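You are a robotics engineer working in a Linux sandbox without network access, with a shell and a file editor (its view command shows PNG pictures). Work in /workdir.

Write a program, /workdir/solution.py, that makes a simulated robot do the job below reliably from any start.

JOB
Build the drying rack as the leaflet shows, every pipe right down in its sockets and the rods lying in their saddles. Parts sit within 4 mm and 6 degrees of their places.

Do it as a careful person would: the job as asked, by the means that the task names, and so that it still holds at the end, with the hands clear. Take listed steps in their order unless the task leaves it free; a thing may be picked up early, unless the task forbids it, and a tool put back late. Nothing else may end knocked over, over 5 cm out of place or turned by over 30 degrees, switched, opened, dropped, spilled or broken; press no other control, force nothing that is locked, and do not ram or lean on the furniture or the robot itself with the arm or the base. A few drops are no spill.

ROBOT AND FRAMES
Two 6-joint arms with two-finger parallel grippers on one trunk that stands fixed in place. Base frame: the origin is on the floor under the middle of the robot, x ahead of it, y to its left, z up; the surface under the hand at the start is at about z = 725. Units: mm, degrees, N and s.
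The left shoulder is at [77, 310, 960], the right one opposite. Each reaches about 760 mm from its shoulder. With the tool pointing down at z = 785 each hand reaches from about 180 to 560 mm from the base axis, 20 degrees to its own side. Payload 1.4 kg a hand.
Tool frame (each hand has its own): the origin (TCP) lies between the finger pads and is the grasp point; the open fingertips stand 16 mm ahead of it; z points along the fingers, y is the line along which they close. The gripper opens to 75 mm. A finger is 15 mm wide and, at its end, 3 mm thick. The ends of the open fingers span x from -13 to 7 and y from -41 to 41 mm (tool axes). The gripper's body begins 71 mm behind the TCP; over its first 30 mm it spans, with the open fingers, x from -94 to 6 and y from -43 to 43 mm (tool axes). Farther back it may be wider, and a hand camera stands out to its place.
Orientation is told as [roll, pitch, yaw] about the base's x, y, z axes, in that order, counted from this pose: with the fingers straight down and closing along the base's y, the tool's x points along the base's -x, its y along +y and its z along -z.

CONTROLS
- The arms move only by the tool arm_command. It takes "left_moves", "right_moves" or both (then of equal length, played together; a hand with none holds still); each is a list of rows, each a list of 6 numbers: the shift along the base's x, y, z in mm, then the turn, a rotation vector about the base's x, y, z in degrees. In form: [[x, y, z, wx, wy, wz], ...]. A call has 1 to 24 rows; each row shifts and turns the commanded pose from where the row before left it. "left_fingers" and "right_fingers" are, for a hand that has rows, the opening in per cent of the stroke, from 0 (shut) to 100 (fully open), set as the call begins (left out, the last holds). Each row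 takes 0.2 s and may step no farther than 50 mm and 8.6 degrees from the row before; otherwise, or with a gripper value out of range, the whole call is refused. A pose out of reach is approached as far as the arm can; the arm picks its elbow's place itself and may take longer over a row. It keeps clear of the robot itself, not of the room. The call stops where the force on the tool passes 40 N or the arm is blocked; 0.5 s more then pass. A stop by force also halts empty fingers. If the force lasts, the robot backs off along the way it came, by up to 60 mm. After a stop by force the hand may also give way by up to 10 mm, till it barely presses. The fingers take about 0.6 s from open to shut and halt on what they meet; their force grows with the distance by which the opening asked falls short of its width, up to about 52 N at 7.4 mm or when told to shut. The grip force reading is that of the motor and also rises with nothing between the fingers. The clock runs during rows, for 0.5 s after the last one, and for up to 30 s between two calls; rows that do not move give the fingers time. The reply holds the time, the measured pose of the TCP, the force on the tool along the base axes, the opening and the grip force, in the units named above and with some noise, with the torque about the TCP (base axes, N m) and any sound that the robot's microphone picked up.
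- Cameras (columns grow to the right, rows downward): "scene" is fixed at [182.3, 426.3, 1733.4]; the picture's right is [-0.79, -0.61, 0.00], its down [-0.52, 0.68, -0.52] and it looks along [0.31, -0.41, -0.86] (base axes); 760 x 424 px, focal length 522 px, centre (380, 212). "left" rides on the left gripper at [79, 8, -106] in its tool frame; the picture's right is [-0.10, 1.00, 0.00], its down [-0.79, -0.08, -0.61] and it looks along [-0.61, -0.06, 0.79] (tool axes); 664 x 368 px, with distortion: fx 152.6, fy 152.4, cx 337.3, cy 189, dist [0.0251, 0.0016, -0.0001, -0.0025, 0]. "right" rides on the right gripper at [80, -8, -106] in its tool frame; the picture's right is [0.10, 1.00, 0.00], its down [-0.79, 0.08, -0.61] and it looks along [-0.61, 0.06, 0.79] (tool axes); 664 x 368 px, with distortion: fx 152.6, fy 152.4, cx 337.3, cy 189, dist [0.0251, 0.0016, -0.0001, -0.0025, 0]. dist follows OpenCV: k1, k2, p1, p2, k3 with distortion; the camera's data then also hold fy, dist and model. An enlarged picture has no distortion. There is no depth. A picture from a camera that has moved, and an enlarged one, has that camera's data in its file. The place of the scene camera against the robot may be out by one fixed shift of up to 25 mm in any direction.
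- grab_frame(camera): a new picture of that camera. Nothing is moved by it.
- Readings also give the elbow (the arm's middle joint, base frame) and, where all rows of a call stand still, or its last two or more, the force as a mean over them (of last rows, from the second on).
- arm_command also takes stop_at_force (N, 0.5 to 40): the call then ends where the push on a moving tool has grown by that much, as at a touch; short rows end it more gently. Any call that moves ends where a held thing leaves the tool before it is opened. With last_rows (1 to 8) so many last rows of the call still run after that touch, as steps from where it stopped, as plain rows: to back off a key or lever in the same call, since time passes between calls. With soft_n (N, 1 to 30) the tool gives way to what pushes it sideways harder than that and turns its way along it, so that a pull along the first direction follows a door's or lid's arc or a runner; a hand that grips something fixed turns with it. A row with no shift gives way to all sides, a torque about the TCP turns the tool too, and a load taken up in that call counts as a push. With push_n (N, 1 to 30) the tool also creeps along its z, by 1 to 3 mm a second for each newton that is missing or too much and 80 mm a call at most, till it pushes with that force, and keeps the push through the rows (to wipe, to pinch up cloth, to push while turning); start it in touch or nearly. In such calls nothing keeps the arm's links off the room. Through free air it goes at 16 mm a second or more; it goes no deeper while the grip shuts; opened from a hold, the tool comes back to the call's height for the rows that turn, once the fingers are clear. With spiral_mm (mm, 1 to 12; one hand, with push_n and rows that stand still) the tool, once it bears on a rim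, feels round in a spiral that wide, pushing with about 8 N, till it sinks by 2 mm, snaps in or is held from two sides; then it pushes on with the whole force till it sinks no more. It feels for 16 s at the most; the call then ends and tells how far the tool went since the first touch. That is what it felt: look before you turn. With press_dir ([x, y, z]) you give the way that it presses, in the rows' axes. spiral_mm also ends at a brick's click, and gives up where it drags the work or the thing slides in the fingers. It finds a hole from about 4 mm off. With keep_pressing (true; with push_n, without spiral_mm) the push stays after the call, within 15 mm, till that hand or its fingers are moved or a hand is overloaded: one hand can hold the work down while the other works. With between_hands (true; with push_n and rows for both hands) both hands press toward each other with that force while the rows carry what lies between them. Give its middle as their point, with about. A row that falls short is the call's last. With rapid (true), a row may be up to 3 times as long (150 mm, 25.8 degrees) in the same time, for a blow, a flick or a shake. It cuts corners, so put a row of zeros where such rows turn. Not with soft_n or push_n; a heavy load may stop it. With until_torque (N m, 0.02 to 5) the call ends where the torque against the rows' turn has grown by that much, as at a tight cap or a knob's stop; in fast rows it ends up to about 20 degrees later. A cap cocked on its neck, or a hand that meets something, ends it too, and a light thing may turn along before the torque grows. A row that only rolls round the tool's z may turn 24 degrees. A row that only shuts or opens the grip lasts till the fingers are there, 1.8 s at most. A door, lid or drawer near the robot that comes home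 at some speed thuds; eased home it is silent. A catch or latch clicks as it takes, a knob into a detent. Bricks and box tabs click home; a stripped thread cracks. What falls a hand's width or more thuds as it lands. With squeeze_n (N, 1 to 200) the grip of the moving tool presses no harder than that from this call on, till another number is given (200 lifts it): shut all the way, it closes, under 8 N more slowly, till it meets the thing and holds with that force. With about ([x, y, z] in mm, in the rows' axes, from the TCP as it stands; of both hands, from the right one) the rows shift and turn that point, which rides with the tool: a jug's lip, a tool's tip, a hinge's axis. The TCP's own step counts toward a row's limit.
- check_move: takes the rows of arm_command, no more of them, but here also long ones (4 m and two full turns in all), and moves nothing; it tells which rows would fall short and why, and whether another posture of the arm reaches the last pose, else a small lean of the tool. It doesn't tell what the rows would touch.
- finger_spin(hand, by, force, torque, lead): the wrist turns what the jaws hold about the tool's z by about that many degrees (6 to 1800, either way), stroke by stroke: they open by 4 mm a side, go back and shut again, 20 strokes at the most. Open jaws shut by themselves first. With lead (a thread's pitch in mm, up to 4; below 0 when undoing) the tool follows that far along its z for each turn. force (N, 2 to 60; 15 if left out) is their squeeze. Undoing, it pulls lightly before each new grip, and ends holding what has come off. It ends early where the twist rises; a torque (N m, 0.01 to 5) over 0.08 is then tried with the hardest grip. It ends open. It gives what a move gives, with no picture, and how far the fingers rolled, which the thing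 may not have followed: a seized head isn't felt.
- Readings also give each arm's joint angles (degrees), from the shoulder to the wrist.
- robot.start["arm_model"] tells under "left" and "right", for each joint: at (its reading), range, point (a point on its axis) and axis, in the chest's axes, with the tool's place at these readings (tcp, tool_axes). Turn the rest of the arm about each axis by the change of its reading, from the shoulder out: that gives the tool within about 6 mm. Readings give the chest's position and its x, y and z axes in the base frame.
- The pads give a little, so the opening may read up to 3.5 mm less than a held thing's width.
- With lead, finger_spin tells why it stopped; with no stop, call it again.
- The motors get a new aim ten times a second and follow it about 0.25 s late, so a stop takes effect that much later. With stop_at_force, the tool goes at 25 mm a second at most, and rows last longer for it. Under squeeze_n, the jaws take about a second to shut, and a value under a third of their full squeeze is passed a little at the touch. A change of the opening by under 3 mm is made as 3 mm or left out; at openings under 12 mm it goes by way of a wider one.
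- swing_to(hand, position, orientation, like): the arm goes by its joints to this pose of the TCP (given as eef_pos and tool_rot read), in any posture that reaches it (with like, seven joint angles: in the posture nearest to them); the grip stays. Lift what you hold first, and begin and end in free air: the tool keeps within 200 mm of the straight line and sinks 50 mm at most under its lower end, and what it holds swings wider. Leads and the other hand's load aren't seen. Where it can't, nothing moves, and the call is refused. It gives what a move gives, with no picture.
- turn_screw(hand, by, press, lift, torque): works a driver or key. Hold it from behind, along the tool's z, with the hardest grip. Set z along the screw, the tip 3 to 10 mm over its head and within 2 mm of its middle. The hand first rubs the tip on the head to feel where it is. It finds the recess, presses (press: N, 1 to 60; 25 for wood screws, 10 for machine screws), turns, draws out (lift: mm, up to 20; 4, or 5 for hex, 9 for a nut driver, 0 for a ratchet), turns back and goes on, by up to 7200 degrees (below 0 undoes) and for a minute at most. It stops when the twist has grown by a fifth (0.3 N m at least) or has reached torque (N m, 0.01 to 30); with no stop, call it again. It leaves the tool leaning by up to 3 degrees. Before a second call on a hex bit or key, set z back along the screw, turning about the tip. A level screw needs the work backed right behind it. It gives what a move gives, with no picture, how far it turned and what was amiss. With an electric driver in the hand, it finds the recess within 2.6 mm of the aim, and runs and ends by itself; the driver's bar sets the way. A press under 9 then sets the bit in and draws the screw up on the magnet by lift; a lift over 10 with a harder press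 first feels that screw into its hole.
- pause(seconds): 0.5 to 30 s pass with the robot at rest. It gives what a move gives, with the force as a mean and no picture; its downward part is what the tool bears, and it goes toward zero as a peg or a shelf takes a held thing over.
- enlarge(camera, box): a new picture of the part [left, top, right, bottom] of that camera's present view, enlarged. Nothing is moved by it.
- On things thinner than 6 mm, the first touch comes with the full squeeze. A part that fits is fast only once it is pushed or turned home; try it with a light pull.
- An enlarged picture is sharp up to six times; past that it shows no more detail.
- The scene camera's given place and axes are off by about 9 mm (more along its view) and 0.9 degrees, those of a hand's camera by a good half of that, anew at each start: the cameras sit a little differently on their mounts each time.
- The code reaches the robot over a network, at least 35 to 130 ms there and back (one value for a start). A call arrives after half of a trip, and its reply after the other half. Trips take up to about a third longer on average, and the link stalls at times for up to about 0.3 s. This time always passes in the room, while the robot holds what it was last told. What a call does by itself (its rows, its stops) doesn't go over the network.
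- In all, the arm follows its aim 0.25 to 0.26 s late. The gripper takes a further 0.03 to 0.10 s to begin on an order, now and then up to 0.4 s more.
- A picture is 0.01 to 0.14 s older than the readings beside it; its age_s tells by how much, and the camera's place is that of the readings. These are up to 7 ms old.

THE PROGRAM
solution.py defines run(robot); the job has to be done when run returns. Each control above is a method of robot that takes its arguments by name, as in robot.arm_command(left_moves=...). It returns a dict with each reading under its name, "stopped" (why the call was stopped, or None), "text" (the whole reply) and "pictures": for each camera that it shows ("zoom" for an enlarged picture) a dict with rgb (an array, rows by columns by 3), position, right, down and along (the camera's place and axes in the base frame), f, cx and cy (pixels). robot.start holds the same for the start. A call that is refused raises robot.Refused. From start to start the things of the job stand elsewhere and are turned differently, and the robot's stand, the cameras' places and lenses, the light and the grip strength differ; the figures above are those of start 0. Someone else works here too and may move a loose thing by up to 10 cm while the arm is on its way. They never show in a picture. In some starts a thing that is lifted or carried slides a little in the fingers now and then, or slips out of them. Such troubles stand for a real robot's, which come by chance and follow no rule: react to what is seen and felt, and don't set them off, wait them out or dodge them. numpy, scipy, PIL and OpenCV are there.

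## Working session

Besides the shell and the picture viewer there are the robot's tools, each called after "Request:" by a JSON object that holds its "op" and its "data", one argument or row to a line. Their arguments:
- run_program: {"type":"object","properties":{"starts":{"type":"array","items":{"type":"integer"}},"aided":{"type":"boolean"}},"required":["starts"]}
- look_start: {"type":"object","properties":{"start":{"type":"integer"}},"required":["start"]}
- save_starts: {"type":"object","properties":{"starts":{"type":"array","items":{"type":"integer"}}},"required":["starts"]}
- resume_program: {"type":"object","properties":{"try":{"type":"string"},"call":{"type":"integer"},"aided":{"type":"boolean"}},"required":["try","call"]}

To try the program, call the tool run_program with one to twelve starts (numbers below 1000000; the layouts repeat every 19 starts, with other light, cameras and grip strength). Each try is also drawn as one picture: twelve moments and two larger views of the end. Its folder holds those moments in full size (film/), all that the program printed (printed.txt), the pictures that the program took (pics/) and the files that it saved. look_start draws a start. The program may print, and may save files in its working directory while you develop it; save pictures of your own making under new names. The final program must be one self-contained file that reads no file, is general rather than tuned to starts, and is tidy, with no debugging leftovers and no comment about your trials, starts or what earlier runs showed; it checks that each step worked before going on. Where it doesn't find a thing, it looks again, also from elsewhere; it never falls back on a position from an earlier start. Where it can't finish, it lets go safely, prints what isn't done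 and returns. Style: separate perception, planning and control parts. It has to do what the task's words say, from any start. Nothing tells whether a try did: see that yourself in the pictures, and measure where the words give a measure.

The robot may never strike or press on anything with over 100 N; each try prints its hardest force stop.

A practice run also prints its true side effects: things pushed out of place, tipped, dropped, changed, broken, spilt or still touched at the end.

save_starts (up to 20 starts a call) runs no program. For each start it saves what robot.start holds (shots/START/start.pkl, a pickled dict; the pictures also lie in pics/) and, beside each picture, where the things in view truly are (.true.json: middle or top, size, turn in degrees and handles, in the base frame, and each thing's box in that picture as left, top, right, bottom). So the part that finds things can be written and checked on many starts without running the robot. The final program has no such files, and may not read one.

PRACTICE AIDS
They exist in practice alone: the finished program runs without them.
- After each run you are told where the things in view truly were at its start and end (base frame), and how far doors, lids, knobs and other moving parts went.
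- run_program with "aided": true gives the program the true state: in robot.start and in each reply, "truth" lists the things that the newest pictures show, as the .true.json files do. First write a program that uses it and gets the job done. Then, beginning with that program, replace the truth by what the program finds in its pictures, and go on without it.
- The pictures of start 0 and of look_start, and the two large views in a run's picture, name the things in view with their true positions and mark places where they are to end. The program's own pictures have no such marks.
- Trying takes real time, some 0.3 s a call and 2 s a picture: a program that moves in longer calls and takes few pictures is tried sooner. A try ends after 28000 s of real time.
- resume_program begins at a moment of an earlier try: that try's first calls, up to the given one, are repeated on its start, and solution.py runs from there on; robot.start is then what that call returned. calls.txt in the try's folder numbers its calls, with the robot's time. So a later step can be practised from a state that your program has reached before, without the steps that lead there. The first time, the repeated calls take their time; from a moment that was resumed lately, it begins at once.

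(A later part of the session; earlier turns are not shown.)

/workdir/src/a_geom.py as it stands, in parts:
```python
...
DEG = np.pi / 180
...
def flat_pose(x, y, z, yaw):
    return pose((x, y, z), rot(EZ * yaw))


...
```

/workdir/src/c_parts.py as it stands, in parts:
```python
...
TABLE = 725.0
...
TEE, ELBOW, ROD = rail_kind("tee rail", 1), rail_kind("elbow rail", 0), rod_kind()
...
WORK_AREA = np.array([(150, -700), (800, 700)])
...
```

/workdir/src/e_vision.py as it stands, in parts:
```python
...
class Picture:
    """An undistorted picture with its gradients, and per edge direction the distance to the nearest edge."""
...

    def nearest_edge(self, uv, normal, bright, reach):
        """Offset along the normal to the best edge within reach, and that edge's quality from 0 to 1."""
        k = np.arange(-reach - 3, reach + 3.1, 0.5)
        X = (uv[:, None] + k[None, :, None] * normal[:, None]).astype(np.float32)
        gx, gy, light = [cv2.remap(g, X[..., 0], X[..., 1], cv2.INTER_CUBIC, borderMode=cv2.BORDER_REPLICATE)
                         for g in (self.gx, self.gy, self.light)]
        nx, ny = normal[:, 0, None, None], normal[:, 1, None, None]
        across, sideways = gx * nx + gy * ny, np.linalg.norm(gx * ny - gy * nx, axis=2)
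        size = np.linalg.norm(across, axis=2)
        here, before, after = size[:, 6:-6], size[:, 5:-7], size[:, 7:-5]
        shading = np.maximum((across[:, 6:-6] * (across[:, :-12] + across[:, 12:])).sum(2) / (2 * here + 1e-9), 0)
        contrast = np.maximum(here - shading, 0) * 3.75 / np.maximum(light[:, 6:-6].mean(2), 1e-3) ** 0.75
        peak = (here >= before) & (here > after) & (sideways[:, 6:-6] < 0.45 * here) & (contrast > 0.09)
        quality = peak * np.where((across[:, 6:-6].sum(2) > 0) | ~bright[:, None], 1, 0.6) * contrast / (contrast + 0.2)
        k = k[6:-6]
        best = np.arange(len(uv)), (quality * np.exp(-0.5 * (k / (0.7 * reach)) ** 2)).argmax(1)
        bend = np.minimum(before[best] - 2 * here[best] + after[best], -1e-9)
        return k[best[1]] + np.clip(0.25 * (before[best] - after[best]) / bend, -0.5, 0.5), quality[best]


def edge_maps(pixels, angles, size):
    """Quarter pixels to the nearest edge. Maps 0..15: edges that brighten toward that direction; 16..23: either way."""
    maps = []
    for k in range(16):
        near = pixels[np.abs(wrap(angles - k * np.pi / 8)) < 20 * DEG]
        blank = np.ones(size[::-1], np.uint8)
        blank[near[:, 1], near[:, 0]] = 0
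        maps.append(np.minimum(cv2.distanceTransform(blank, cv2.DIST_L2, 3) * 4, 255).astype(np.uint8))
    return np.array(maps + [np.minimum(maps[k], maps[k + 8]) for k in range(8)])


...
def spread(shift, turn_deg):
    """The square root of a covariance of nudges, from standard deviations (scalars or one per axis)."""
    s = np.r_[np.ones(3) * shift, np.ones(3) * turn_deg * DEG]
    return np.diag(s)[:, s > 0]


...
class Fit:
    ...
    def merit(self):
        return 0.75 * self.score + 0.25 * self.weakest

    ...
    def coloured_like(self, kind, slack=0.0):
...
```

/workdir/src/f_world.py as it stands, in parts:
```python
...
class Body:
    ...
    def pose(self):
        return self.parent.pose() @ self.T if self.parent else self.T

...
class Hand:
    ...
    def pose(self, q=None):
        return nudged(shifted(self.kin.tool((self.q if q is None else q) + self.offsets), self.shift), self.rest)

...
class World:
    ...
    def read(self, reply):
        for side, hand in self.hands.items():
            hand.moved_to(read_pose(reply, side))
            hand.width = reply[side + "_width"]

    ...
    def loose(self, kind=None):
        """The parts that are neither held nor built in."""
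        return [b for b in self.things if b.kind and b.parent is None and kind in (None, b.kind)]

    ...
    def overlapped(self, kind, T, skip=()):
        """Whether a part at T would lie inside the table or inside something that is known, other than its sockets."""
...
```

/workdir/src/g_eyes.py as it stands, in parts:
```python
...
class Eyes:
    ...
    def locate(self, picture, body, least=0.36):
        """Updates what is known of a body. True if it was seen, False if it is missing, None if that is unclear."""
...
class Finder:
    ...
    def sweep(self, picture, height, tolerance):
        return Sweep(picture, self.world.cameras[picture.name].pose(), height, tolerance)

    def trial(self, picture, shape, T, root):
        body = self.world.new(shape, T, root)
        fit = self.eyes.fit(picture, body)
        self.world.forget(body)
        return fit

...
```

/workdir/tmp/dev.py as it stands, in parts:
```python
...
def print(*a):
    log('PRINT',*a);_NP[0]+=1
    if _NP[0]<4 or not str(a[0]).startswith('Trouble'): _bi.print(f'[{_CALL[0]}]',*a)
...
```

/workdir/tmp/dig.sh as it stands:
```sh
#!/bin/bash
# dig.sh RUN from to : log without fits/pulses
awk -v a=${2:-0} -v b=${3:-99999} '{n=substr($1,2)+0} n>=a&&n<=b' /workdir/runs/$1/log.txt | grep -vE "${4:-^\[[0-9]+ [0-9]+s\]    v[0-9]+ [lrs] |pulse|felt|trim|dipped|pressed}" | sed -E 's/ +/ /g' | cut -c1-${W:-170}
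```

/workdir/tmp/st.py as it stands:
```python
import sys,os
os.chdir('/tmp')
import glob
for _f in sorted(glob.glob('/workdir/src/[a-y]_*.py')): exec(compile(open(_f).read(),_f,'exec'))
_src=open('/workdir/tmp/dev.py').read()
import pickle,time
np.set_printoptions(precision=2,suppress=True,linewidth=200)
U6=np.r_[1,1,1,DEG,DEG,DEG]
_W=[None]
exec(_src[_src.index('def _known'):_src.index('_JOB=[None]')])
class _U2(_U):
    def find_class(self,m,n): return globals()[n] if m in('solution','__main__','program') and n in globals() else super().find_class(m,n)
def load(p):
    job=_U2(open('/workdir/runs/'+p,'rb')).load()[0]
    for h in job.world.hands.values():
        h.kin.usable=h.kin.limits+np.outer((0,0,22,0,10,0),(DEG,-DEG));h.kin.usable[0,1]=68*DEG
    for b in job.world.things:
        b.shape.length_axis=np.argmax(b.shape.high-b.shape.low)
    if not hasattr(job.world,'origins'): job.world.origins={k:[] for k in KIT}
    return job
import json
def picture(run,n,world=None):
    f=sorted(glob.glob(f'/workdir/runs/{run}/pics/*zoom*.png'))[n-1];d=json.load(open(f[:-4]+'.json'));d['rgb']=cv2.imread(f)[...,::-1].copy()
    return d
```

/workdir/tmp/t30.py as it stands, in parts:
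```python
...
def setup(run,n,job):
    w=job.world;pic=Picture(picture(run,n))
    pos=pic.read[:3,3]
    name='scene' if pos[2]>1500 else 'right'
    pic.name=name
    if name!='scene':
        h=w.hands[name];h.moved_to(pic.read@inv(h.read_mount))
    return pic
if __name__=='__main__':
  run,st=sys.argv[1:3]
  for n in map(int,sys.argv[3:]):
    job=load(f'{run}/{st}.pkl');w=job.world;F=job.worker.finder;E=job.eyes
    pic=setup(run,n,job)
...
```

View /tmp/m.jpg

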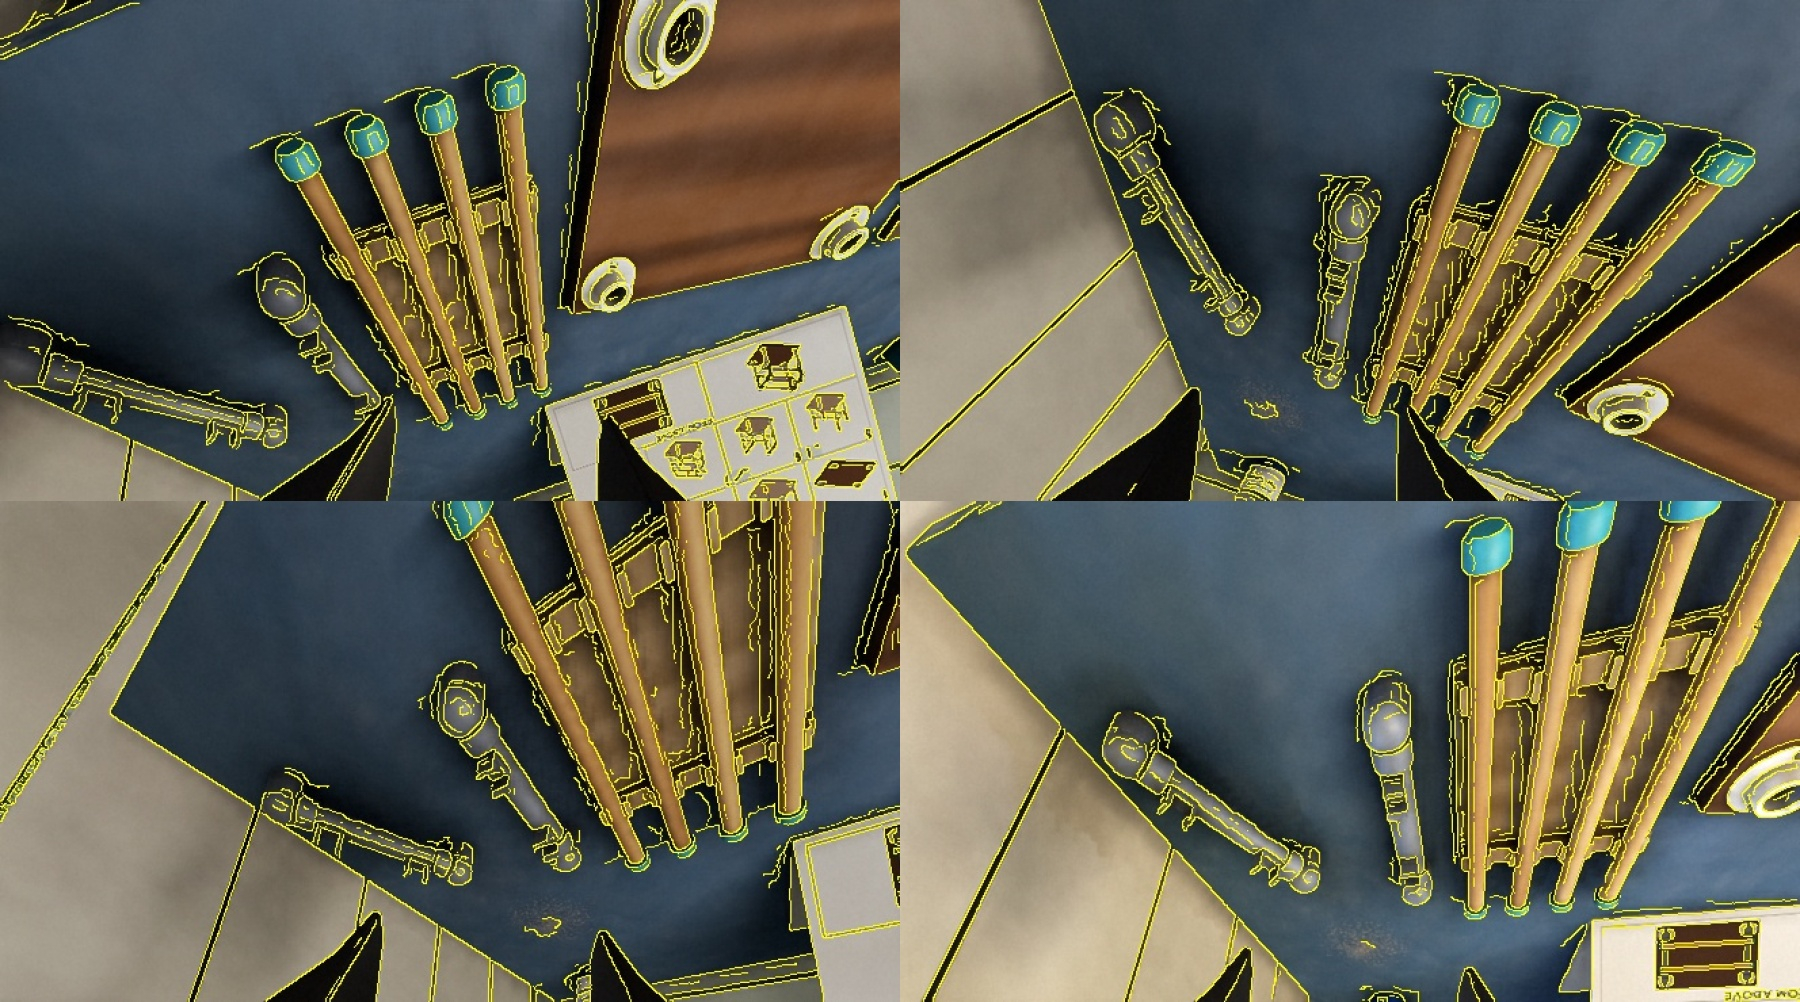

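```bash
cd /workdir; for r in $(ls -d runs/0[12]*_start{240,221,202,12} 2>/dev/null); do [ -f $r/log.txt ] || continue; n=$(grep -o "elbow rail#[0-9]*', [0-9]*, 53[0-9], -62" $r/log.txt | head -1 | cut -d"'" -f1); echo "$r $n: $(grep "$n s" $r/log.txt | head -16 | awk '{printf "%s%s/%s/%s ",$4,$5,$8,$9}')"; done
cat > tmp/t31.py <<'E'
exec(open('/workdir/tmp/t30.py').read().split("if __name__")[0])
src=open('/workdir/src/e_vision.py').read()
import textwrap
body=textwrap.dedent(src[src.index('    def nearest_edge'):src.index('def edge_maps')])
VAR={'now':[], 't.06':[('contrast > 0.09','contrast > 0.06')], 'e.9':[('** 0.75','** 0.9'),('* 3.75','* 3.3')], 'e.9t':[('** 0.75','** 0.9'),('* 3.75','* 3.75')],'x1.5':[('* 3.75','* 5.6')],'x2':[('* 3.75','* 7.5')]}
def variant(k):
    b=body
    for a,c in VAR[k]: assert a in b; b=b.replace(a,c)
    g=dict(globals());exec(b,g);Picture.nearest_edge=g['nearest_edge']
run,st=sys.argv[1:3]
for n in map(int,sys.argv[3:]):
    variant('now')
    job=load(f'{run}/{st}.pkl');w=job.world;F=job.worker.finder;E=job.eyes
    pic=setup(run,n,job);E.locate(pic,w.base)
    for b in w.loose(ROD)+w.loose(ELBOW): E.locate(pic,b)
    cam=w.cameras[pic.name].pose();rest=ELBOW.rests[0];true=np.array([538,-621.5])
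    poses=[T for T in F.sweep(pic,TABLE+rest.T[2,3],6).poses(ELBOW.shape,rest.T,rest.period,WORK_AREA,8) if not w.overlapped(ELBOW,T) and np.linalg.norm(T[:2,3]-true)>30]
    out=f'{n}: '
    for k in VAR:
        variant(k)
        f=F.trial(pic,ELBOW.shape,flat_pose(*true,TABLE,27*DEG)@rest.T,spread((7,7,1),(1,1,3)))
        fs=[F.trial(pic,ELBOW.shape,T,spread((7,7,1),(1,1,3))) for T in poses]
        fs=[x for x in fs if x.count>=25 and x.share>0.6]
        out+=f' {k} {f.merit():.2f}/{max([x.merit() for x in fs] or [0]):.2f}/{max([x.merit() for x in fs if x.coloured_like(ELBOW)] or [0]):.2f}'
    print(out,flush=True)
E
(OMP_NUM_THREADS=1 python3 tmp/t31.py 031_start278 s107 24 27 28 38 41 > /tmp/a.txt 2>&1 &  OMP_NUM_THREADS=1 python3 tmp/t31.py 031_start297 s112 23 26 27 > /tmp/b.txt 2>&1; wait); cat /tmp/a.txt /tmp/b.txt
```

```text
runs/023_start221 elbow rail#19: NEWelbow/w0.27/[ sf885/s0.41/w0.21 rf277/s0.14/w0.13 NEWelbow/w0.39/[ rf297/s0.36/w0.31 rf244/s0.60/w0.51 rf235/s0.62/w0.53 rf252/s0.63/w0.58 rf228/s0.60/w0.60 sf1748/s0.59/w0.55 rf228/s0.60/w0.59 rf226/s0.64/w0.63 rf267/s0.64/w0.53 rf211/s0.74/w0.70 sf1666/s0.60/w0.49 rf211/s0.69/w0.64 
runs/028_start240 elbow rail#20: NEWelbow/w0.66/[ rf294/s0.48/w0.47 rf328/s0.35/w0.33 rf301/s0.16/w0.06 rf282/s0.27/w0.15 rf293/s0.34/w0.27 rf286/s0.33/w0.19 rf238/s0.58/w0.53 rf242/s0.59/w0.50 rf261/s0.66/w0.65 rf224/s0.67/w0.66 sf2695/s0.58/w0.53 rf223/s0.63/w0.63 rf223/s0.23/w0.19 sf2729/s0.56/w0.52 rf216/s0.55/w0.53 
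runs/029_start240 : NEWbase/[534.8/-72. sf1062/w0.63/n222 NEWtrial/[565.9/149.7 sf1062/s0.72/w0.69 NEWlong/w0.69/[592.2 sf1062/s0.69/w0.67 NEWlong/w0.67/[592.9 sf1062/s0.81/w0.68 NEWlong/w0.68/[652.2 sf1062/s0.61/w0.61 NEWlong/w0.61/[652.8 sf1062/s0.75/w0.71 NEWshort/w0.71/[472.1 sf1062/s0.81/w0.79 NEWshort/w0.79/[473. sf1062/s0.78/w0.68 
24:  now 0.32/0.29/0.00 t.06 0.32/0.29/0.00 e.9 0.33/0.29/0.00 e.9t 0.32/0.30/0.00 x1.5 0.32/0.30/0.00 x2 0.32/0.30/0.00
27:  now 0.30/0.31/0.00 t.06 0.29/0.29/0.00 e.9 0.31/0.30/0.00 e.9t 0.29/0.30/0.00 x1.5 0.30/0.31/0.00 x2 0.29/0.31/0.00
28:  now 0.39/0.00/0.00 t.06 0.39/0.00/0.00 e.9 0.39/0.00/0.00 e.9t 0.39/0.00/0.00 x1.5 0.39/0.00/0.00 x2 0.39/0.00/0.00
38:  now 0.35/0.32/0.00 t.06 0.35/0.32/0.00 e.9 0.34/0.29/0.00 e.9t 0.34/0.29/0.00 x1.5 0.35/0.29/0.00 x2 0.34/0.34/0.00
41:  now 0.29/0.24/0.00 t.06 0.29/0.28/0.00 e.9 0.31/0.28/0.00 e.9t 0.32/0.25/0.00 x1.5 0.30/0.29/0.00 x2 0.32/0.26/0.00
23:  now 0.34/0.26/0.00 t.06 0.34/0.27/0.00 e.9 0.34/0.27/0.00 e.9t 0.34/0.22/0.00 x1.5 0.34/0.27/0.00 x2 0.31/0.29/0.00
26:  now 0.28/0.31/0.00 t.06 0.28/0.34/0.00 e.9 0.27/0.32/0.00 e.9t 0.28/0.32/0.00 x1.5 0.28/0.36/0.00 x2 0.28/0.37/0.00
27:  now 0.38/0.00/0.00 t.06 0.38/0.00/0.00 e.9 0.39/0.00/0.00 e.9t 0.39/0.00/0.00 x1.5 0.39/0.00/0.00 x2 0.38/0.00/0.00
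```

```bash
cd /workdir; echo 267; W=140 tmp/dig.sh 031_start267 485 597 'pulse|felt|dipped|SEATED|settle|    v[0-9]+ [lrs] |pressed' | head -60;  W=140 tmp/dig.sh 031_start267 690 830 'pulse|felt|dipped|SEATED|settle|    v[0-9]+ [lrs] |pressed|gaps|File|~~|\^\^' | head -50
```

```text
267
[485 800s] picked w 20.1 [-5.1 -0. 0.7]
[485 800s] INSERT right elbow rail [120. 0. 226.] [507.2 124.7 950.8]
[501 827s] trim 7.7 -> 2.8 in 7
[507 835s] trim 4.5 -> 0.5 in 5
[507 835s] LOWER lean 51 [ 0.9 0. 8.3 -0.8 -0. 7.3] [-5.2 0. 1.5]
[509 836s] gaps [ 2.6 -0.1 -0.2 1.1 1.2 -6.5]
[511 838s] gaps [ 2.6 -0.9 -2.1 1.4 1.4 -15.6]
[511 838s] -> False [ 2.6 -0.9 -2.1 1.4 1.4 -15.6] [-0.1, -1.0, 2.0]
[511 838s] EASEUP 38 [934. 946.9]
[521 854s] eased [-4.9 -4.4 15.3 -1. 6. 0.3]
[521 854s] PRINT Trouble: the elbow rail did not go in.
[521 854s] RECOVER Failed('the elbow rail did not go in') File "solution.py", line 2458, in g r=f(self,*a,**k) File "solution.py", line 2315
[528 870s] CHECKPIPES
[533 879s] INSERT right elbow rail [120. 0. 226.] [507.5 124.9 950.6]
[548 909s] trim 3.1 -> 0.6 in 6
[548 909s] LOWER lean 46 [ 0.2 0.3 6.3 -0.1 0.1 5.4] [-4.6 0.2 1.5]
[550 910s] gaps [-0.5 0. -0.3 -0.7 -0.3 -0.2]
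[552 912s] gaps [ 0.4 -1.4 -1.5 0.1 -0.8 -2.4]
[554 916s] gaps [ 6.2 -3.2 -3. 6.1 -0.7 -9.4]
[554 916s] -> False [ 6.2 -3.2 -3. 6.1 -0.7 -9.4] [-0.7, 0.0, 4.0]
[554 916s] EASEUP 31 [940.3 945.8]
[564 933s] eased [-0. -3.8 13.8 -0.9 3.1 -0.2]
[564 933s] PRINT Trouble: the elbow rail did not go in.
[564 933s] RECOVER Failed('the elbow rail did not go in') File "solution.py", line 2458, in g r=f(self,*a,**k) File "solution.py", line 2315
[570 947s] CHECKPIPES
[575 956s] INSERT right elbow rail [-120. 0. 226.] [ 509.9 -115. 950.8]
[583 975s] trim 1.0 -> 1.0 in 0
[583 975s] LOWER lean 46 [-0.2 -0.1 7.7 -0.4 -0.4 5.2] [-4.4 0.1 1.7]
[585 977s] gaps [ 1. 1. -4.9 0.8 0. -2.1]
[587 979s] gaps [ 1.5 0.7 -6.2 1.4 -0.2 -2.7]
[594 987s] -> True [ -3. 0. -21.2 -3.1 -0.3 -17.6] [0.6, 0.5, 0.3]
[597 992s] CHECKPIPES
[691 1145s] PICK right rod#20 [ 382.3 -326.6 749.1] lean 10 grip [-3. 0. 8.] 
[699 1160s] trim 1.1 -> 0.9 in 1
[703 1164s] picked w 12.6 [-1.6 0.1 7.9]
[703 1164s] INSERT right rod [ 0. -40. 247.] [548.8 5.3 971.5]
[718 1190s] trim 1.3 -> 1.2 in 7
[718 1190s] LOWER lean 42 [-0.5 0.8 5.9 -0.7 -1.6 10.6] [-0.9 -0. 7.7]
[724 1196s] -> True [ 1.2 -1. -10.9 3. -3.2 -11.8] [0.1, 0.3, 1.4]
[724 1196s] CENTRE [-2.1 -2.6 3.2]
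[728 1202s] trim 2.3 -> 1.6 in 4
[729 1203s] centred [-1.3 -2.9 3.9]
[732 1206s] PICK right rod#22 [ 382.4 -286.7 749. ] lean 10 grip [-3. -0. 8.] 
[741 1224s] trim 1.4 -> 0.9 in 1
[745 1229s] picked w 12.6 [-1.5 0.1 8.2]
[745 1229s] INSERT right rod [ 0. 40. 247.] [468.8 4.4 971.7]
[760 1254s] trim 4.1 -> 1.3 in 7
[760 1254s] LOWER lean 33 [-0.4 1.6 4.7 -0.2 -3. 9.7] [-1.2 0. 8. ]
[770 1270s] -> False [ -2. 3.5 0.4 3.9 -1.5 -12.1] [0.0, 0.8, 3.1]
[770 1270s] EASEUP 34 []
[778 1282s] eased [ 0.1 1.1 37.9 0.4 -0.4 -0. ]
[782 1285s] trim 0.7 -> 0.7 in 0
[782 1285s] LOWER lean 33 [-0.6 1.9 4.7 0.1 -2.5 6.5] [-1.8 -0. 7.9]
[792 1302s] -> False [ -2.2 2.7 0.9 3.9 -2.1 -14. ] [-0.9, 0.7, 2.1]
[792 1302s] EASEUP 36 []
[800 1313s] eased [ 2. 1.6 36.5 0.2 -0.2 0.1]
[810 1325s] trim 2.2 -> 0.6 in 6
[810 1325s] LOWER lean 35 [-0.4 6.5 5.7 0. 2.5 8.3] [-1.7 -0. 8.3]
[819 1337s] -> False [ -1.5 7.9 -0.5 3.4 -0.3 -13.2] [-1.1, 0.7, 1.7]
[819 1337s] EASEUP 35 []
[820 1340s] Traceback (most recent call last):
[820 1340s] END cpu 144 MB 299 real 2750
```

```bash
cd /workdir; W=175 tmp/dig.sh 031_start297 436 549 'pulse|felt|dipped|pressed|gaps|trim|EASE|eased|fingers' | awk 'NR<28 || /\[54[0-9]/'; echo; W=175 tmp/dig.sh 031_start278 474 483 'pulse|felt|dipped|pressed|gaps|trim|EASE|eased|fingers|    v[0-9]+ [lrs] '; grep -n "strict" src/*.py; sed -n 166,179p src/c_parts.py; sed -n 150,168p src/f_world.py
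```

```text
[436 928s] v133 r f211 rod#21 s0.81 w0.58 n146 sh0.80 z3.7 d[-0.6 -2.5 -0.1 0.1 0.2 -0.1]
[441 936s] v134 r f217 rod#21 s0.88 w0.88 n87 sh0.41 z0.5 d[-0. 0.1 0.4 0. 0.2 0.1]
[441 936s] picked w 12.8 [-4.3 0.1 7.5]
[441 936s] INSERT right rod [ 0. 40. 158.] [484.6 -95.2 883. ]
[446 947s] v135 r f217 base s0.71 w0.70 n132 sh0.49 z1.6 d[-1.1 2.6 -0.3 0.3 0.2 0.1]
[446 947s] v135 r f217 tee rail#22 s0.71 w0.65 n75 sh0.28 z0.4 d[ 0. 0.2 0.2 -0.1 0.1 0. ]
[446 947s] v135 r f217 tee rail#23 s0.66 w0.62 n53 sh0.31 z0.6 d[ 0.3 -0.3 0.2 0.1 -0. -0.2]
[446 947s] v135 r f217 rod#21 s0.90 w0.90 n89 sh0.42 z0.8 d[ 0.1 -0.1 0.3 -0.8 0.2 -0.1]
[447 947s] v136 s f1489 base s0.80 w0.79 n156 sh0.38 z0.5 d[ 0.4 0.8 -1. -0. 0. 0. ]
[447 947s] v136 s f1489 tee rail#22 s0.68 w0.62 n304 sh0.92 z0.9 d[ 0.4 0.1 -0.3 0.2 -0. -0. ]
[447 947s] v136 s f1489 tee rail#23 s0.73 w0.73 n134 sh0.48 z1.2 d[ 0.4 0.2 -0.4 0.4 0. -0.2]
[447 947s] v136 s f1489 rod#21 s0.73 w0.68 n110 sh0.48 z1.7 d[-1.2 -3.6 0.4 0.8 -0.2 0.1]
[449 950s] v137 r f212 base s0.74 w0.73 n123 sh0.45 z1.7 d[ 0.8 0.8 1.1 0.2 -0.2 0.1]
[449 950s] v137 r f212 tee rail#22 s0.67 w0.56 n40 sh0.14 z0.5 d[-0.3 -0.1 0.2 -0. -0. 0. ]
[449 950s] v137 r f212 tee rail#23 s0.63 w0.55 n51 sh0.30 z0.3 d[-0. 0. 0.1 -0. -0. 0. ]
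[449 950s] v137 r f212 rod#21 s0.91 w0.91 n87 sh0.41 z0.5 d[-0.1 -0.4 0.4 -0.1 0. 0. ]
[453 956s] LOWER lean 16 [ 1.3 0.7 5.9 1.5 1. 10.2] [-1.7 -0. 6.6]
[461 969s] v138 r f211 base s0.71 w0.71 n122 sh0.45 z0.8 d[-0.2 0.1 -0.5 0.1 0.1 -0.1]
[461 969s] v138 r f211 tee rail#22 s0.62 w0.48 n35 sh0.11 z0.9 d[ 0.3 -0.3 -0.3 0. 0.1 0.1]
[461 969s] v138 r f211 tee rail#23 s0.55 w0.50 n55 sh0.32 z0.7 d[-0.1 -0.2 0.4 -0. -0.1 -0.1]
[461 969s] v138 r f211 tee rail#23? s0.57 w0.53 n53 sh0.30 z0.4 d[ 1.2 0.4 -0. -0.2 -0.4 0.2]
[461 969s] v138 r f211 rod#21 s0.73 w0.73 n86 sh0.41 z0.8 d[-0.1 -0.7 0.5 -0.2 0. -0.1]
[462 969s] v139 s f1489 base s0.77 w0.77 n154 sh0.37 z0.4 d[ 0.4 0.7 -0.8 -0. 0. 0. ]
[462 969s] v139 s f1489 tee rail#22 s0.70 w0.64 n286 sh0.87 z1.5 d[ 0.6 0.2 -0.5 0.1 -0.1 -0. ]
[462 969s] v139 s f1489 tee rail#23 s0.73 w0.73 n115 sh0.41 z2.9 d[ 1.1 0.6 0.2 -0. -0. 0.1]
[462 969s] v139 s f1489 rod#21 s0.46 w0.19 n100 sh0.44 z0.4 d[-0.3 -0.9 0.5 -0. 0. 0. ]
[462 969s] v139 s f1489 rod#21? s0.70 w0.61 n101 sh0.45 z1.0 d[-0.9 -3.8 0.2 -4.3 0.7 -0.9]
[541 1080s] v153 r f211 base s0.66 w0.65 n104 sh0.39 z2.4 d[-1.4 1. -0.3 0.2 0.2 0.2]
[541 1080s] v153 r f211 tee rail#22 s0.59 w0.53 n50 sh0.13 z2.5 d[-0.2 1.7 0.8 -0.5 -0. -0.3]
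[541 1080s] v153 r f211 tee rail#22? s0.65 w0.59 n50 sh0.13 z0.7 d[-0.3 2.5 -0.2 -0.9 0.7 0.3]
[541 1080s] v153 r f211 tee rail#23 s0.46 w0.42 n69 sh0.39 z0.4 d[ 0. 0.1 0.1 0. -0. 0. ]
[541 1080s] v153 r f211 tee rail#23? s0.48 w0.45 n68 sh0.38 z0.6 d[ 0.3 1.1 0. -0.4 1.2 -0. ]
[541 1080s] v153 r f211 rod#21 s0.91 w0.91 n91 sh0.42 z0.6 d[-0.1 -0.3 0.2 -0. 0. 0.1]
[541 1080s] -> True [ -2.5 -7.1 -9.3 -0.9 -5.2 -12.9] [-0.8, -0.4, 3.2]
[541 1080s] CENTRE [-5.1 -0.3 3.7]
[546 1088s] centred [-4.7 -0.3 4.2]
[549 1092s] v154 r f264 base s0.77 w0.74 n100 sh0.37 z0.7 d[ 0.1 0.8 0.2 0.2 -0. 0. ]
[549 1092s] v154 r f264 rod#21 s0.85 w0.71 n144 sh0.68 z1.5 d[-0.8 -0.2 3.2 -0.7 0.1 0.1]
[549 1092s] settle rod [ 0.8 -0.4 3.8]
[549 1092s] SEATED right T [ 1.8 -0.5 0.9 0. -0. ]
[549 1092s] PICK right short pipe#18 [469. 114.4 780.2] lean 30 grip [-3. -0. 1.] 

[475 975s] -> True [ 1.7 -2.8 -10. 2.9 -4.1 -11.3] [-1.1, 0.0, 0.7]
[475 975s] CENTRE [-3.1 -3.4 3.6]
[480 983s] centred [-3.4 -4.3 4.8]
[483 986s] settle rod [-0.8 -0.5 1. ]
[483 986s] SEATED right T [-0.7 -0.6 0.6 0. 1. ]
[483 986s] PICK right rod#22 [ 559.1 -344.8 749.5] lean 10 grip [-3. 0. 8.] 
src/c_parts.py:151:        self.part, self.home, self.strict, self.misses = None, T, False, 0
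src/c_parts.py:157:        return bool((np.abs(miss[:3]) < (3.2 if self.strict else 5, 5, 5)).all() and np.linalg.norm(tilt) < 5 * DEG)
src/c_parts.py:176:        place.strict = True
src/k_job.py:419:            place.strict = False
        bar = top - SOCKET + RAIL_AXIS
        pipes = {(x, y): Place(pipe, pose((x, y, floor + pipe.half)), [(x, y, floor + SOCKET)], [rails[x]], SOCKET)
                 for x in xs for y in ys}
        rails = {x: Place(rail, flat_pose(x, 0, bar, np.pi / 2) @ LEVEL, [(x, y, top) for y in ys],
                          [pipes[x, y] for y in ys], SOCKET) for x in xs}
        rods = [Place(ROD, shifted(LEVEL, (0, y, bar + SADDLE_UP)), [(x, y, bar + 28) for x in xs], list(rails.values()), 14)
                for y in (-SADDLE_Y, SADDLE_Y)]
        steps += [list(pipes.values()), list(rails.values()), rods]
        floor = bar + RAIL_AXIS - SOCKET
    for place in steps[-1]:   # at the top, the frame's sway adds to a rod's play; one that ends far off is set anew, once
        place.strict = True
    return steps



    def held(self, hand):
        return next((b for b in self.things if b.parent is hand), None)

    def lacking(self, views):
        """The kinds of which the kit has more parts than have been seen from so many sides."""
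        return [kind for kind, count in KIT.items()
                if sum(b.kind is kind and len(b.seen_from) >= views for b in self.things) < count]

    def doubt(self, body):
        """How body may have moved unseen in its parent's frame: slid in the jaws, swayed with the rack, or been pushed."""
        if isinstance(body.parent, Hand):
            axis = body.T[:3, 2]
            turns = np.array([np.r_[0, 0, 0, EY * 6 * DEG], np.r_[0, 0, 0, axis * (not body.kind.spins) * 6 * DEG]]).T
            slides = np.array([np.r_[axis * 7, 0, 0, 0], np.r_[cross(axis, EY) * 2.5, 0, 0, 0]]).T
            return np.hstack([slides, about(turns, -body.T[:3, 3])])
        if body.parent:
            return np.hstack([spread((2.5, 2.5, 0.4), 2.2), about(spread(0, (1.3, 1.3, 0)), -body.T[2, 3] * EZ)])
        return spread((9, 9, 1), (0.5, 0.5, 5))
```

```bash
cd /workdir; for s in 268 275 281; do echo == $s; awk '/INSERT.*elbow/{p=1} /PICK/{p=0} p' runs/031_start$s/log.txt | grep -E "INSERT|LOWER|gaps|  -> |PRINT|eased|SETDOWN" | sed -E 's/ +/ /g' | cut -c1-110 | head -34; done; echo; grep -hE "INSERT|  -> " runs/031_start*/log.txt | awk '/INSERT/{k=$5} /->/{c[k" "$4]++} END{for(i in c) print i,c[i]}' | sort
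```

```text
== 268
[510 823s] INSERT right elbow rail [-120. 0. 226.] [592.3 18.9 951. ]
[525 850s] LOWER lean 43 [-0.1 -0.2 10.4 0.4 -0.2 6.3] [-3.2 0.2 9.8]
[527 851s] gaps [-1.1 -0.2 0.5 -0.5 -0.2 -2.3]
[532 856s] gaps [ 7.3 -0.7 -21.7 8. -0.7 -21. ]
[534 858s] -> False [ 8. -1.2 -17.9 8.6 -1.3 -17.9] [-2.6, -1.4, -1.4]
[544 874s] eased [ 1.8 2.6 34.7 -0.1 -0.3 0.2]
[544 874s] PRINT Trouble: the elbow rail did not go in.
[557 899s] INSERT right elbow rail [-120. 0. 226.] [592.5 19.2 951. ]
[571 927s] LOWER lean 42 [-0.3 -0. 6.9 0.3 -0. 4.8] [-3.2 0.2 9.7]
[573 929s] gaps [-1.6 0.6 -0.1 -0.7 0.6 -1.6]
[580 936s] -> True [ -1.8 0.3 -20.2 0.1 0.2 -19.7] [1.0, 1.4, 0.1]
[605 987s] INSERT right elbow rail [120. 0. 226.] [352.7 32.1 951. ]
[612 1002s] LOWER lean 21 [-0.5 -0.2 7.6 0.4 0.2 5. ] [-3.3 0.1 -0.1]
[620 1010s] -> True [ 0.6 -1.2 -18.6 0.7 -0.8 -19.4] [0.8, 2.2, 2.2]
== 275
[512 856s] INSERT right elbow rail [-120. 0. 226.] [504.8 -19.6 951. ]
[527 883s] LOWER lean 33 [ 0.5 -0.2 9.9 1. 0.1 5.2] [-4.2 0. -1. ]
[529 884s] gaps [-1.7 -0.5 -2.3 -1.2 -0.5 -5.6]
[536 891s] -> True [ -3.9 -3.8 -19. -3.4 -3.7 -17.2] [0.5, 1.3, -0.1]
[564 942s] INSERT left elbow rail [120. 0. 226.] [461.7 216.3 951. ]
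[574 958s] LOWER lean 36 [-0.1 0.2 7.4 0.2 0.2 5.1] [-4. -0. 0.8]
[576 960s] gaps [-1.3 0.4 -3.8 -0.9 0.3 -2.5]
[578 961s] gaps [-1.7 0.2 -4.5 -1.3 0.1 -3. ]
[580 965s] gaps [ -8.1 3.2 -16.5 -7.4 2. -12.4]
[580 965s] -> False [ -8.1 3.2 -16.5 -7.4 2. -12.4] [0.0, -0.6, 0.4]
[590 981s] eased [ 2.6 -2. 39.8 0. -2.4 -0. ]
[590 981s] PRINT Trouble: the elbow rail did not go in.
[601 1002s] INSERT left elbow rail [120. 0. 226.] [461.7 216.3 951. ]
[625 1044s] LOWER lean 34 [0.2 0.4 8.2 0.2 0.1 4.7] [-4. -0.1 1.2]
[633 1052s] -> True [ -1.8 -2.7 -19.7 -2. -1.9 -20.2] [1.4, -0.3, 0.7]
[656 1091s] INSERT right elbow rail [-120. 0. 226.] [504.7 -19.9 951. ]
[670 1114s] LOWER lean 32 [0.7 0.5 8.8 0.9 0.6 4.6] [-3.1 -0. -0.3]
[672 1116s] gaps [ 1.4 2.3 1.2 1.6 2.2 -1.4]
[674 1118s] gaps [ 1.3 2.4 -0.7 1.5 2.1 -3.3]
[676 1121s] gaps [ 1.6 2.1 0.4 3. 0.6 -16.9]
[676 1121s] -> False [ 1.6 2.1 0.4 3. 0.6 -16.9] [-0.6, -0.1, 4.1]
[686 1138s] eased [-3.4 -4.2 16.8 -1.3 6.9 0.2]
[686 1138s] PRINT Trouble: the elbow rail did not go in.
[691 1149s] SETDOWN
[718 1212s] INSERT right elbow rail [-120. 0. 226.] [504.8 -20. 951. ]
[719 1214s] PRINT Trouble: stopped in row 5 (right hand): the held thing left the tool; the commanded pose is 
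[754 1291s] INSERT right elbow rail [-120. 0. 226.] [504.8 -19.9 951. ]
[769 1319s] LOWER lean 90 [-0.4 1.4 9.2 0.3 -0.1 6.7] [-3.8 -0. 8.8]
[777 1327s] -> True [ 0.2 0.1 -19.5 0.6 0.2 -19.5] [-0.4, -0.2, -0.6]
== 281
[464 811s] INSERT right elbow rail [-120. 0. 226.] [469.7 87.5 951. ]
[488 850s] LOWER lean 39 [ 0.7 1.9 6.3 0.3 -1.1 3.5] [-5. 0.1 1.8]
[490 852s] gaps [ 0.9 2.1 2. 0.3 -0.9 0.8]
[492 854s] gaps [ 1.5 2. 2.2 0.7 -1. 0.9]
[494 858s] gaps [ 1.3 2.1 1.5 0.3 -0.9 0.2]
[496 863s] gaps [ -3.3 -1.6 -12.8 -5. -4. -0.8]
[496 863s] -> False [ -3.3 -1.6 -12.8 -5. -4. -0.8] [-3.2, -0.6, -0.5]
[506 880s] eased [ 2.1 2. 45.1 6.3 -2.5 0.1]
[506 880s] PRINT Trouble: the elbow rail did not go in.
[517 902s] INSERT right elbow rail [-120. 0. 226.] [469.7 87.9 951. ]
[535 936s] LOWER lean 44 [ 0.2 -0. 8.5 0.5 -0. 7.2] [-4.9 -0.3 0.5]
[537 937s] gaps [-0.3 -0.5 -1.8 -0. -0.5 -1.6]
[545 945s] -> True [ 0.9 0.5 -15.4 0.9 0.4 -18.1] [0.5, 0.0, 0.8]
[576 1001s] INSERT left elbow rail [120. 0. 226.] [232.5 124. 951. ]
[586 1016s] LOWER lean 16 [ 0.2 -0.1 5.8 0.1 0.1 8.6] [-3.3 0.1 -1.3]
[594 1023s] -> True [ 0.6 -2.3 -19.6 0.5 -2.1 -17.5] [0.2, -0.3, 1.3]
[615 1061s] INSERT right elbow rail [-120. 0. 226.] [469.6 88. 951. ]
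[631 1088s] LOWER lean 37 [ 0.3 -0.2 7.3 0.4 -0.2 6. ] [-4.6 -0. 7.8]
[633 1090s] gaps [-2.5 -2.2 -5.2 -2.4 -2.2 -3.3]
[635 1092s] gaps [-3.5 -1.8 -7.6 -3.4 -1.8 -5.5]
[642 1101s] -> True [ -1.3 -0.5 -19.5 -1.8 -0.4 -19.7] [0.9, 0.4, 1.2]

elbow False 6
elbow True 30
long False 2
long True 48
rod False 12
rod True 44
short True 49
tee True 26
```

```bash
cd /workdir; cat > tmp/t32.py <<'E'
exec(open('/workdir/tmp/st.py').read())
for run,st,a,b in (('031_start267','s485',511,522),('031_start275','s656',676,688),('031_start281','s464',496,506)):
    job=load(f'{run}/{st}.pkl');M=np.load(f'/workdir/runs/{run}/mot.npy');print(run)
    for r in M[(M[:,0]>=a)&(M[:,0]<=b)]:
        h=job.world.hands['left' if r[1] else 'right']
        print(int(r[0]),'aim',h.pose(r[2:8])[:3,3].round(1),'is',h.pose(r[8:14])[:3,3].round(1),'F',r[14:17],'q',(r[8:14]/DEG).round())
    print((h.kin.limits/DEG).round().T)
E
python3 tmp/t32.py; for f in runs/02[78]_start*/log.txt runs/031_start{266,268,272,273,274,275,279,280,281}/log.txt; do awk '/INSERT/{k=$5;s=""} /LOWER/{l=$0} /  -> /&&k=="rod"{s=s"\n   "substr($0,index($0,"->"),55); if($4=="True"&&s~/False/) print FILENAME s}' $f; done | head -50
```

```text
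031_start267
512 aim [503.6 127.4 962.1] is [504.2 128.1 964.8] F [ 0.2 -0.7  0.4] q [ 50.  51.  46.  40. 121.  46.]
513 aim [503.6 127.4 962.1] is [504.  128.6 962. ] F [0.  0.8 0.1] q [ 50.  51.  46.  39. 121.  46.]
514 aim [504.  128.6 962. ] is [503.8 128.7 961.9] F [-0.9 -1.7 -1.2] q [ 50.  51.  46.  39. 121.  46.]
515 aim [504.7 128.1 952.1] is [504.9 130.1 967. ] F [-2.5 -2.4 -1.1] q [ 50.  53.  40.  44. 119.  46.]
516 aim [504.7 127.  952.2] is [507.3 132.6 967.8] F [-1.1 -1.9 -0.9] q [ 50.  55.  37.  46. 119.  47.]
517 aim [505.1 129.  980.5] is [502.1 126.  959.7] F [ 1.9  3.  -0.3] q [ 50.  55.  38.  47. 119.  47.]
518 aim [503.4 124.2 953.9] is [507.7 130.4 968.9] F [1.6 0.9 3.1] q [ 49.  60.  26.  54. 118.  48.]
519 aim [506.2 129.1 983.2] is [502.6 125.8 967.1] F [ 1.5  1.9 -1.1] q [ 49.  59.  26.  56. 118.  47.]
520 aim [502.  122.9 961.4] is [504.1 126.8 979.2] F [-0.7 -0.4 -1. ] q [ 49.  62.  19.  59. 117.  48.]
521 aim [498.7 118.9 973.1] is [499.1 122.3 976.7] F [ 0.5  1.1 -0.6] q [ 49.  62.  18.  61. 117.  47.]
522 aim [499.1 122.3 976.7] is [499.9 123.6 983.5] F [ 0.5 -0.4 -1.3] q [ 49.  62.  17.  62. 117.  47.]
[[-148.  -88.    2.  -88.    2. -118.]
 [ 173.  118.  175.   88.  178.  118.]]
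031_start275
677 aim [502.5 -18.5 963.1] is [503.2 -18.9 964.9] F [ 1.4  0.4 -1.2] q [ 38.  42.  53.  56. 108.  16.]
678 aim [502.5 -18.5 963.1] is [501.7 -19.8 961.8] F [-0.5 -0.1 -0.9] q [ 38.  41.  55.  54. 108.  16.]
679 aim [501.7 -19.8 961.8] is [501.8 -19.8 962.1] F [ 0.7  0.8 -0.1] q [ 38.  41.  55.  54. 108.  16.]
680 aim [501.9 -20.4 955.3] is [502.6 -18.2 967.1] F [-2.  -2.4 -1.9] q [ 37.  43.  51.  57. 107.  16.]
681 aim [501.7 -21.3 955.7] is [503.4 -16.3 975.5] F [-1.5 -0.7 -1.6] q [ 37.  45.  44.  62. 106.  17.]
682 aim [504.8 -22.3 977.1] is [506.4 -18.8 968.2] F [ 2.4  2.4 -0.1] q [ 37.  46.  45.  61. 106.  16.]
683 aim [501.5 -23.3 952.9] is [507.2 -19.3 967.7] F [1.  1.  2.2] q [ 37.  49.  39.  65. 106.  16.]
684 aim [505.4 -22.1 979.8] is [503.6 -19.9 970.8] F [2.5 3.  0.7] q [ 37.  48.  39.  66. 106.  16.]
685 aim [499.1 -23.5 959.6] is [510.4 -13.3 987.2] F [-1.2 -1.1  1. ] q [ 37.  57.  19.  76. 105.  16.]
686 aim [490.7 -30.3 967.6] is [499.  -22.8 979.7] F [0.4 0.5 0.1] q [ 36.  57.  19.  80. 104.  16.]
687 aim [499.  -22.8 979.7] is [499.  -22.1 980.3] F [ 0.5  0.5 -1.2] q [ 36.  59.  16.  82. 104.  16.]
688 aim [ 258.4 -413.  1032.7] is [ 261.5 -410.9 1043.5] F [ 1.1  0.1 -0.3] q [-30. -16. 103.  72.  90.  -6.]
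[[-148.  -88.    2.  -88.    2. -118.]
 [ 173.  118.  175.   88.  178.  118.]]
031_start281
497 aim [468.5  84.5 960.9] is [471.   88.  961.2] F [2.4 1.1 0. ] q [ 39.  50.  41.  57.  65. -38.]
498 aim [468.5  84.5 960.9] is [470.5  88.  961.1] F [ 1.2  1.  -1.5] q [ 39.  50.  42.  56.  65. -38.]
499 aim [470.5  88.  961.1] is [470.8  88.4 962. ] F [ 2.5  2.3 -0.4] q [ 39.  50.  41.  56.  65. -38.]
500 aim [470.8  87.5 970.5] is [471.2  88.3 966.8] F [ 0.3 -0.1 -1.5] q [ 39.  47.  46.  53.  64. -38.]
501 aim [470.4  86.8 970.7] is [470.3  89.  966.5] F [ 2.5  1.7 -0.1] q [ 39.  46.  48.  51.  63. -37.]
502 aim [473.4  85.1 973.4] is [474.8  88.9 975.7] F [1.2 1.4 0.4] q [ 38.  46.  48.  50.  63. -38.]
503 aim [470.5  85.5 973.6] is [472.2  87.8 973.5] F [1.4 0.7 0.2] q [ 38.  45.  51.  49.  62. -37.]
504 aim [473.3  84.5 976.6] is [472.7  86.6 971.9] F [1.7 2.  1.3] q [ 38.  44.  51.  48.  62. -37.]
505 aim [469.6  85.  979. ] is [471.5  87.1 983.2] F [-1.5 -0.8 -2. ] q [ 38.  44.  49.  50.  62. -37.]
506 aim [469.1  85.  989.2] is [ 470.7   86.1 1006. ] F [-2.1 -1.4 -2.6] q [ 38.  45.  43.  55.  62. -37.]
[[-148.  -88.    2.  -88.    2. -118.]
 [ 173.  118.  175.   88.  178.  118.]]
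runs/027_start242/log.txt
   -> False [-0.2  0.7 -5.4 -0.  -0.4 -3.3] [0.5, -0.4, 2.
   -> False [-1.9  1.  -5.9 -0.3  0.6 -2.3] [-0.8, -0.9, 1
   -> True [-2.8  1.2 -9.7 -1.4 -0.1 -9.3] [0.3, 0.1, 0.9]
runs/028_start246/log.txt
   -> False [ -0.6   2.1   1.9  -0.2   0.9 -12.3] [-0.5, -
   -> True [ -0.9  -0.9 -10.5  -1.4  -1.5 -10.5] [1.0, 0.2
runs/028_start246/log.txt
   -> False [ -1.8   0.3   3.6   4.5  -2.5 -15.2] [-0.7, -
   -> True [ -1.   -1.5 -10.8  -1.   -2.6 -12.3] [-0.4, -0
runs/028_start246/log.txt
   -> False [-2.7 -0.5  4.4  2.1  1.2 -9.3] [0.0, 0.9, 2.9
   -> True [-1.2  0.1 -7.5 -0.4  1.3 -8.5] [-0.8, -0.4, 2.
runs/031_start268/log.txt
   -> False [ -0.4   2.5 -14.    1.5  -0.3   1.3] [0.1, -1
   -> True [ -2.5   0.5 -12.8  -3.4  -0.3 -11.5] [0.7, 0.8
runs/031_start273/log.txt
   -> False [ -0.7   3.   -0.4  -0.1  -0.7 -13.1] [-0.4, 1
   -> True [ -0.9  -0.3 -12.2  -0.5  -0.8 -13.1] [-0.2, -0
runs/031_start274/log.txt
   -> False [ -2.2   1.4   2.1   1.    1.8 -12.7] [0.1, 0.
   -> True [ -0.6  -0.9 -12.9  -1.   -2.4 -13.9] [-0.6, 0.
```

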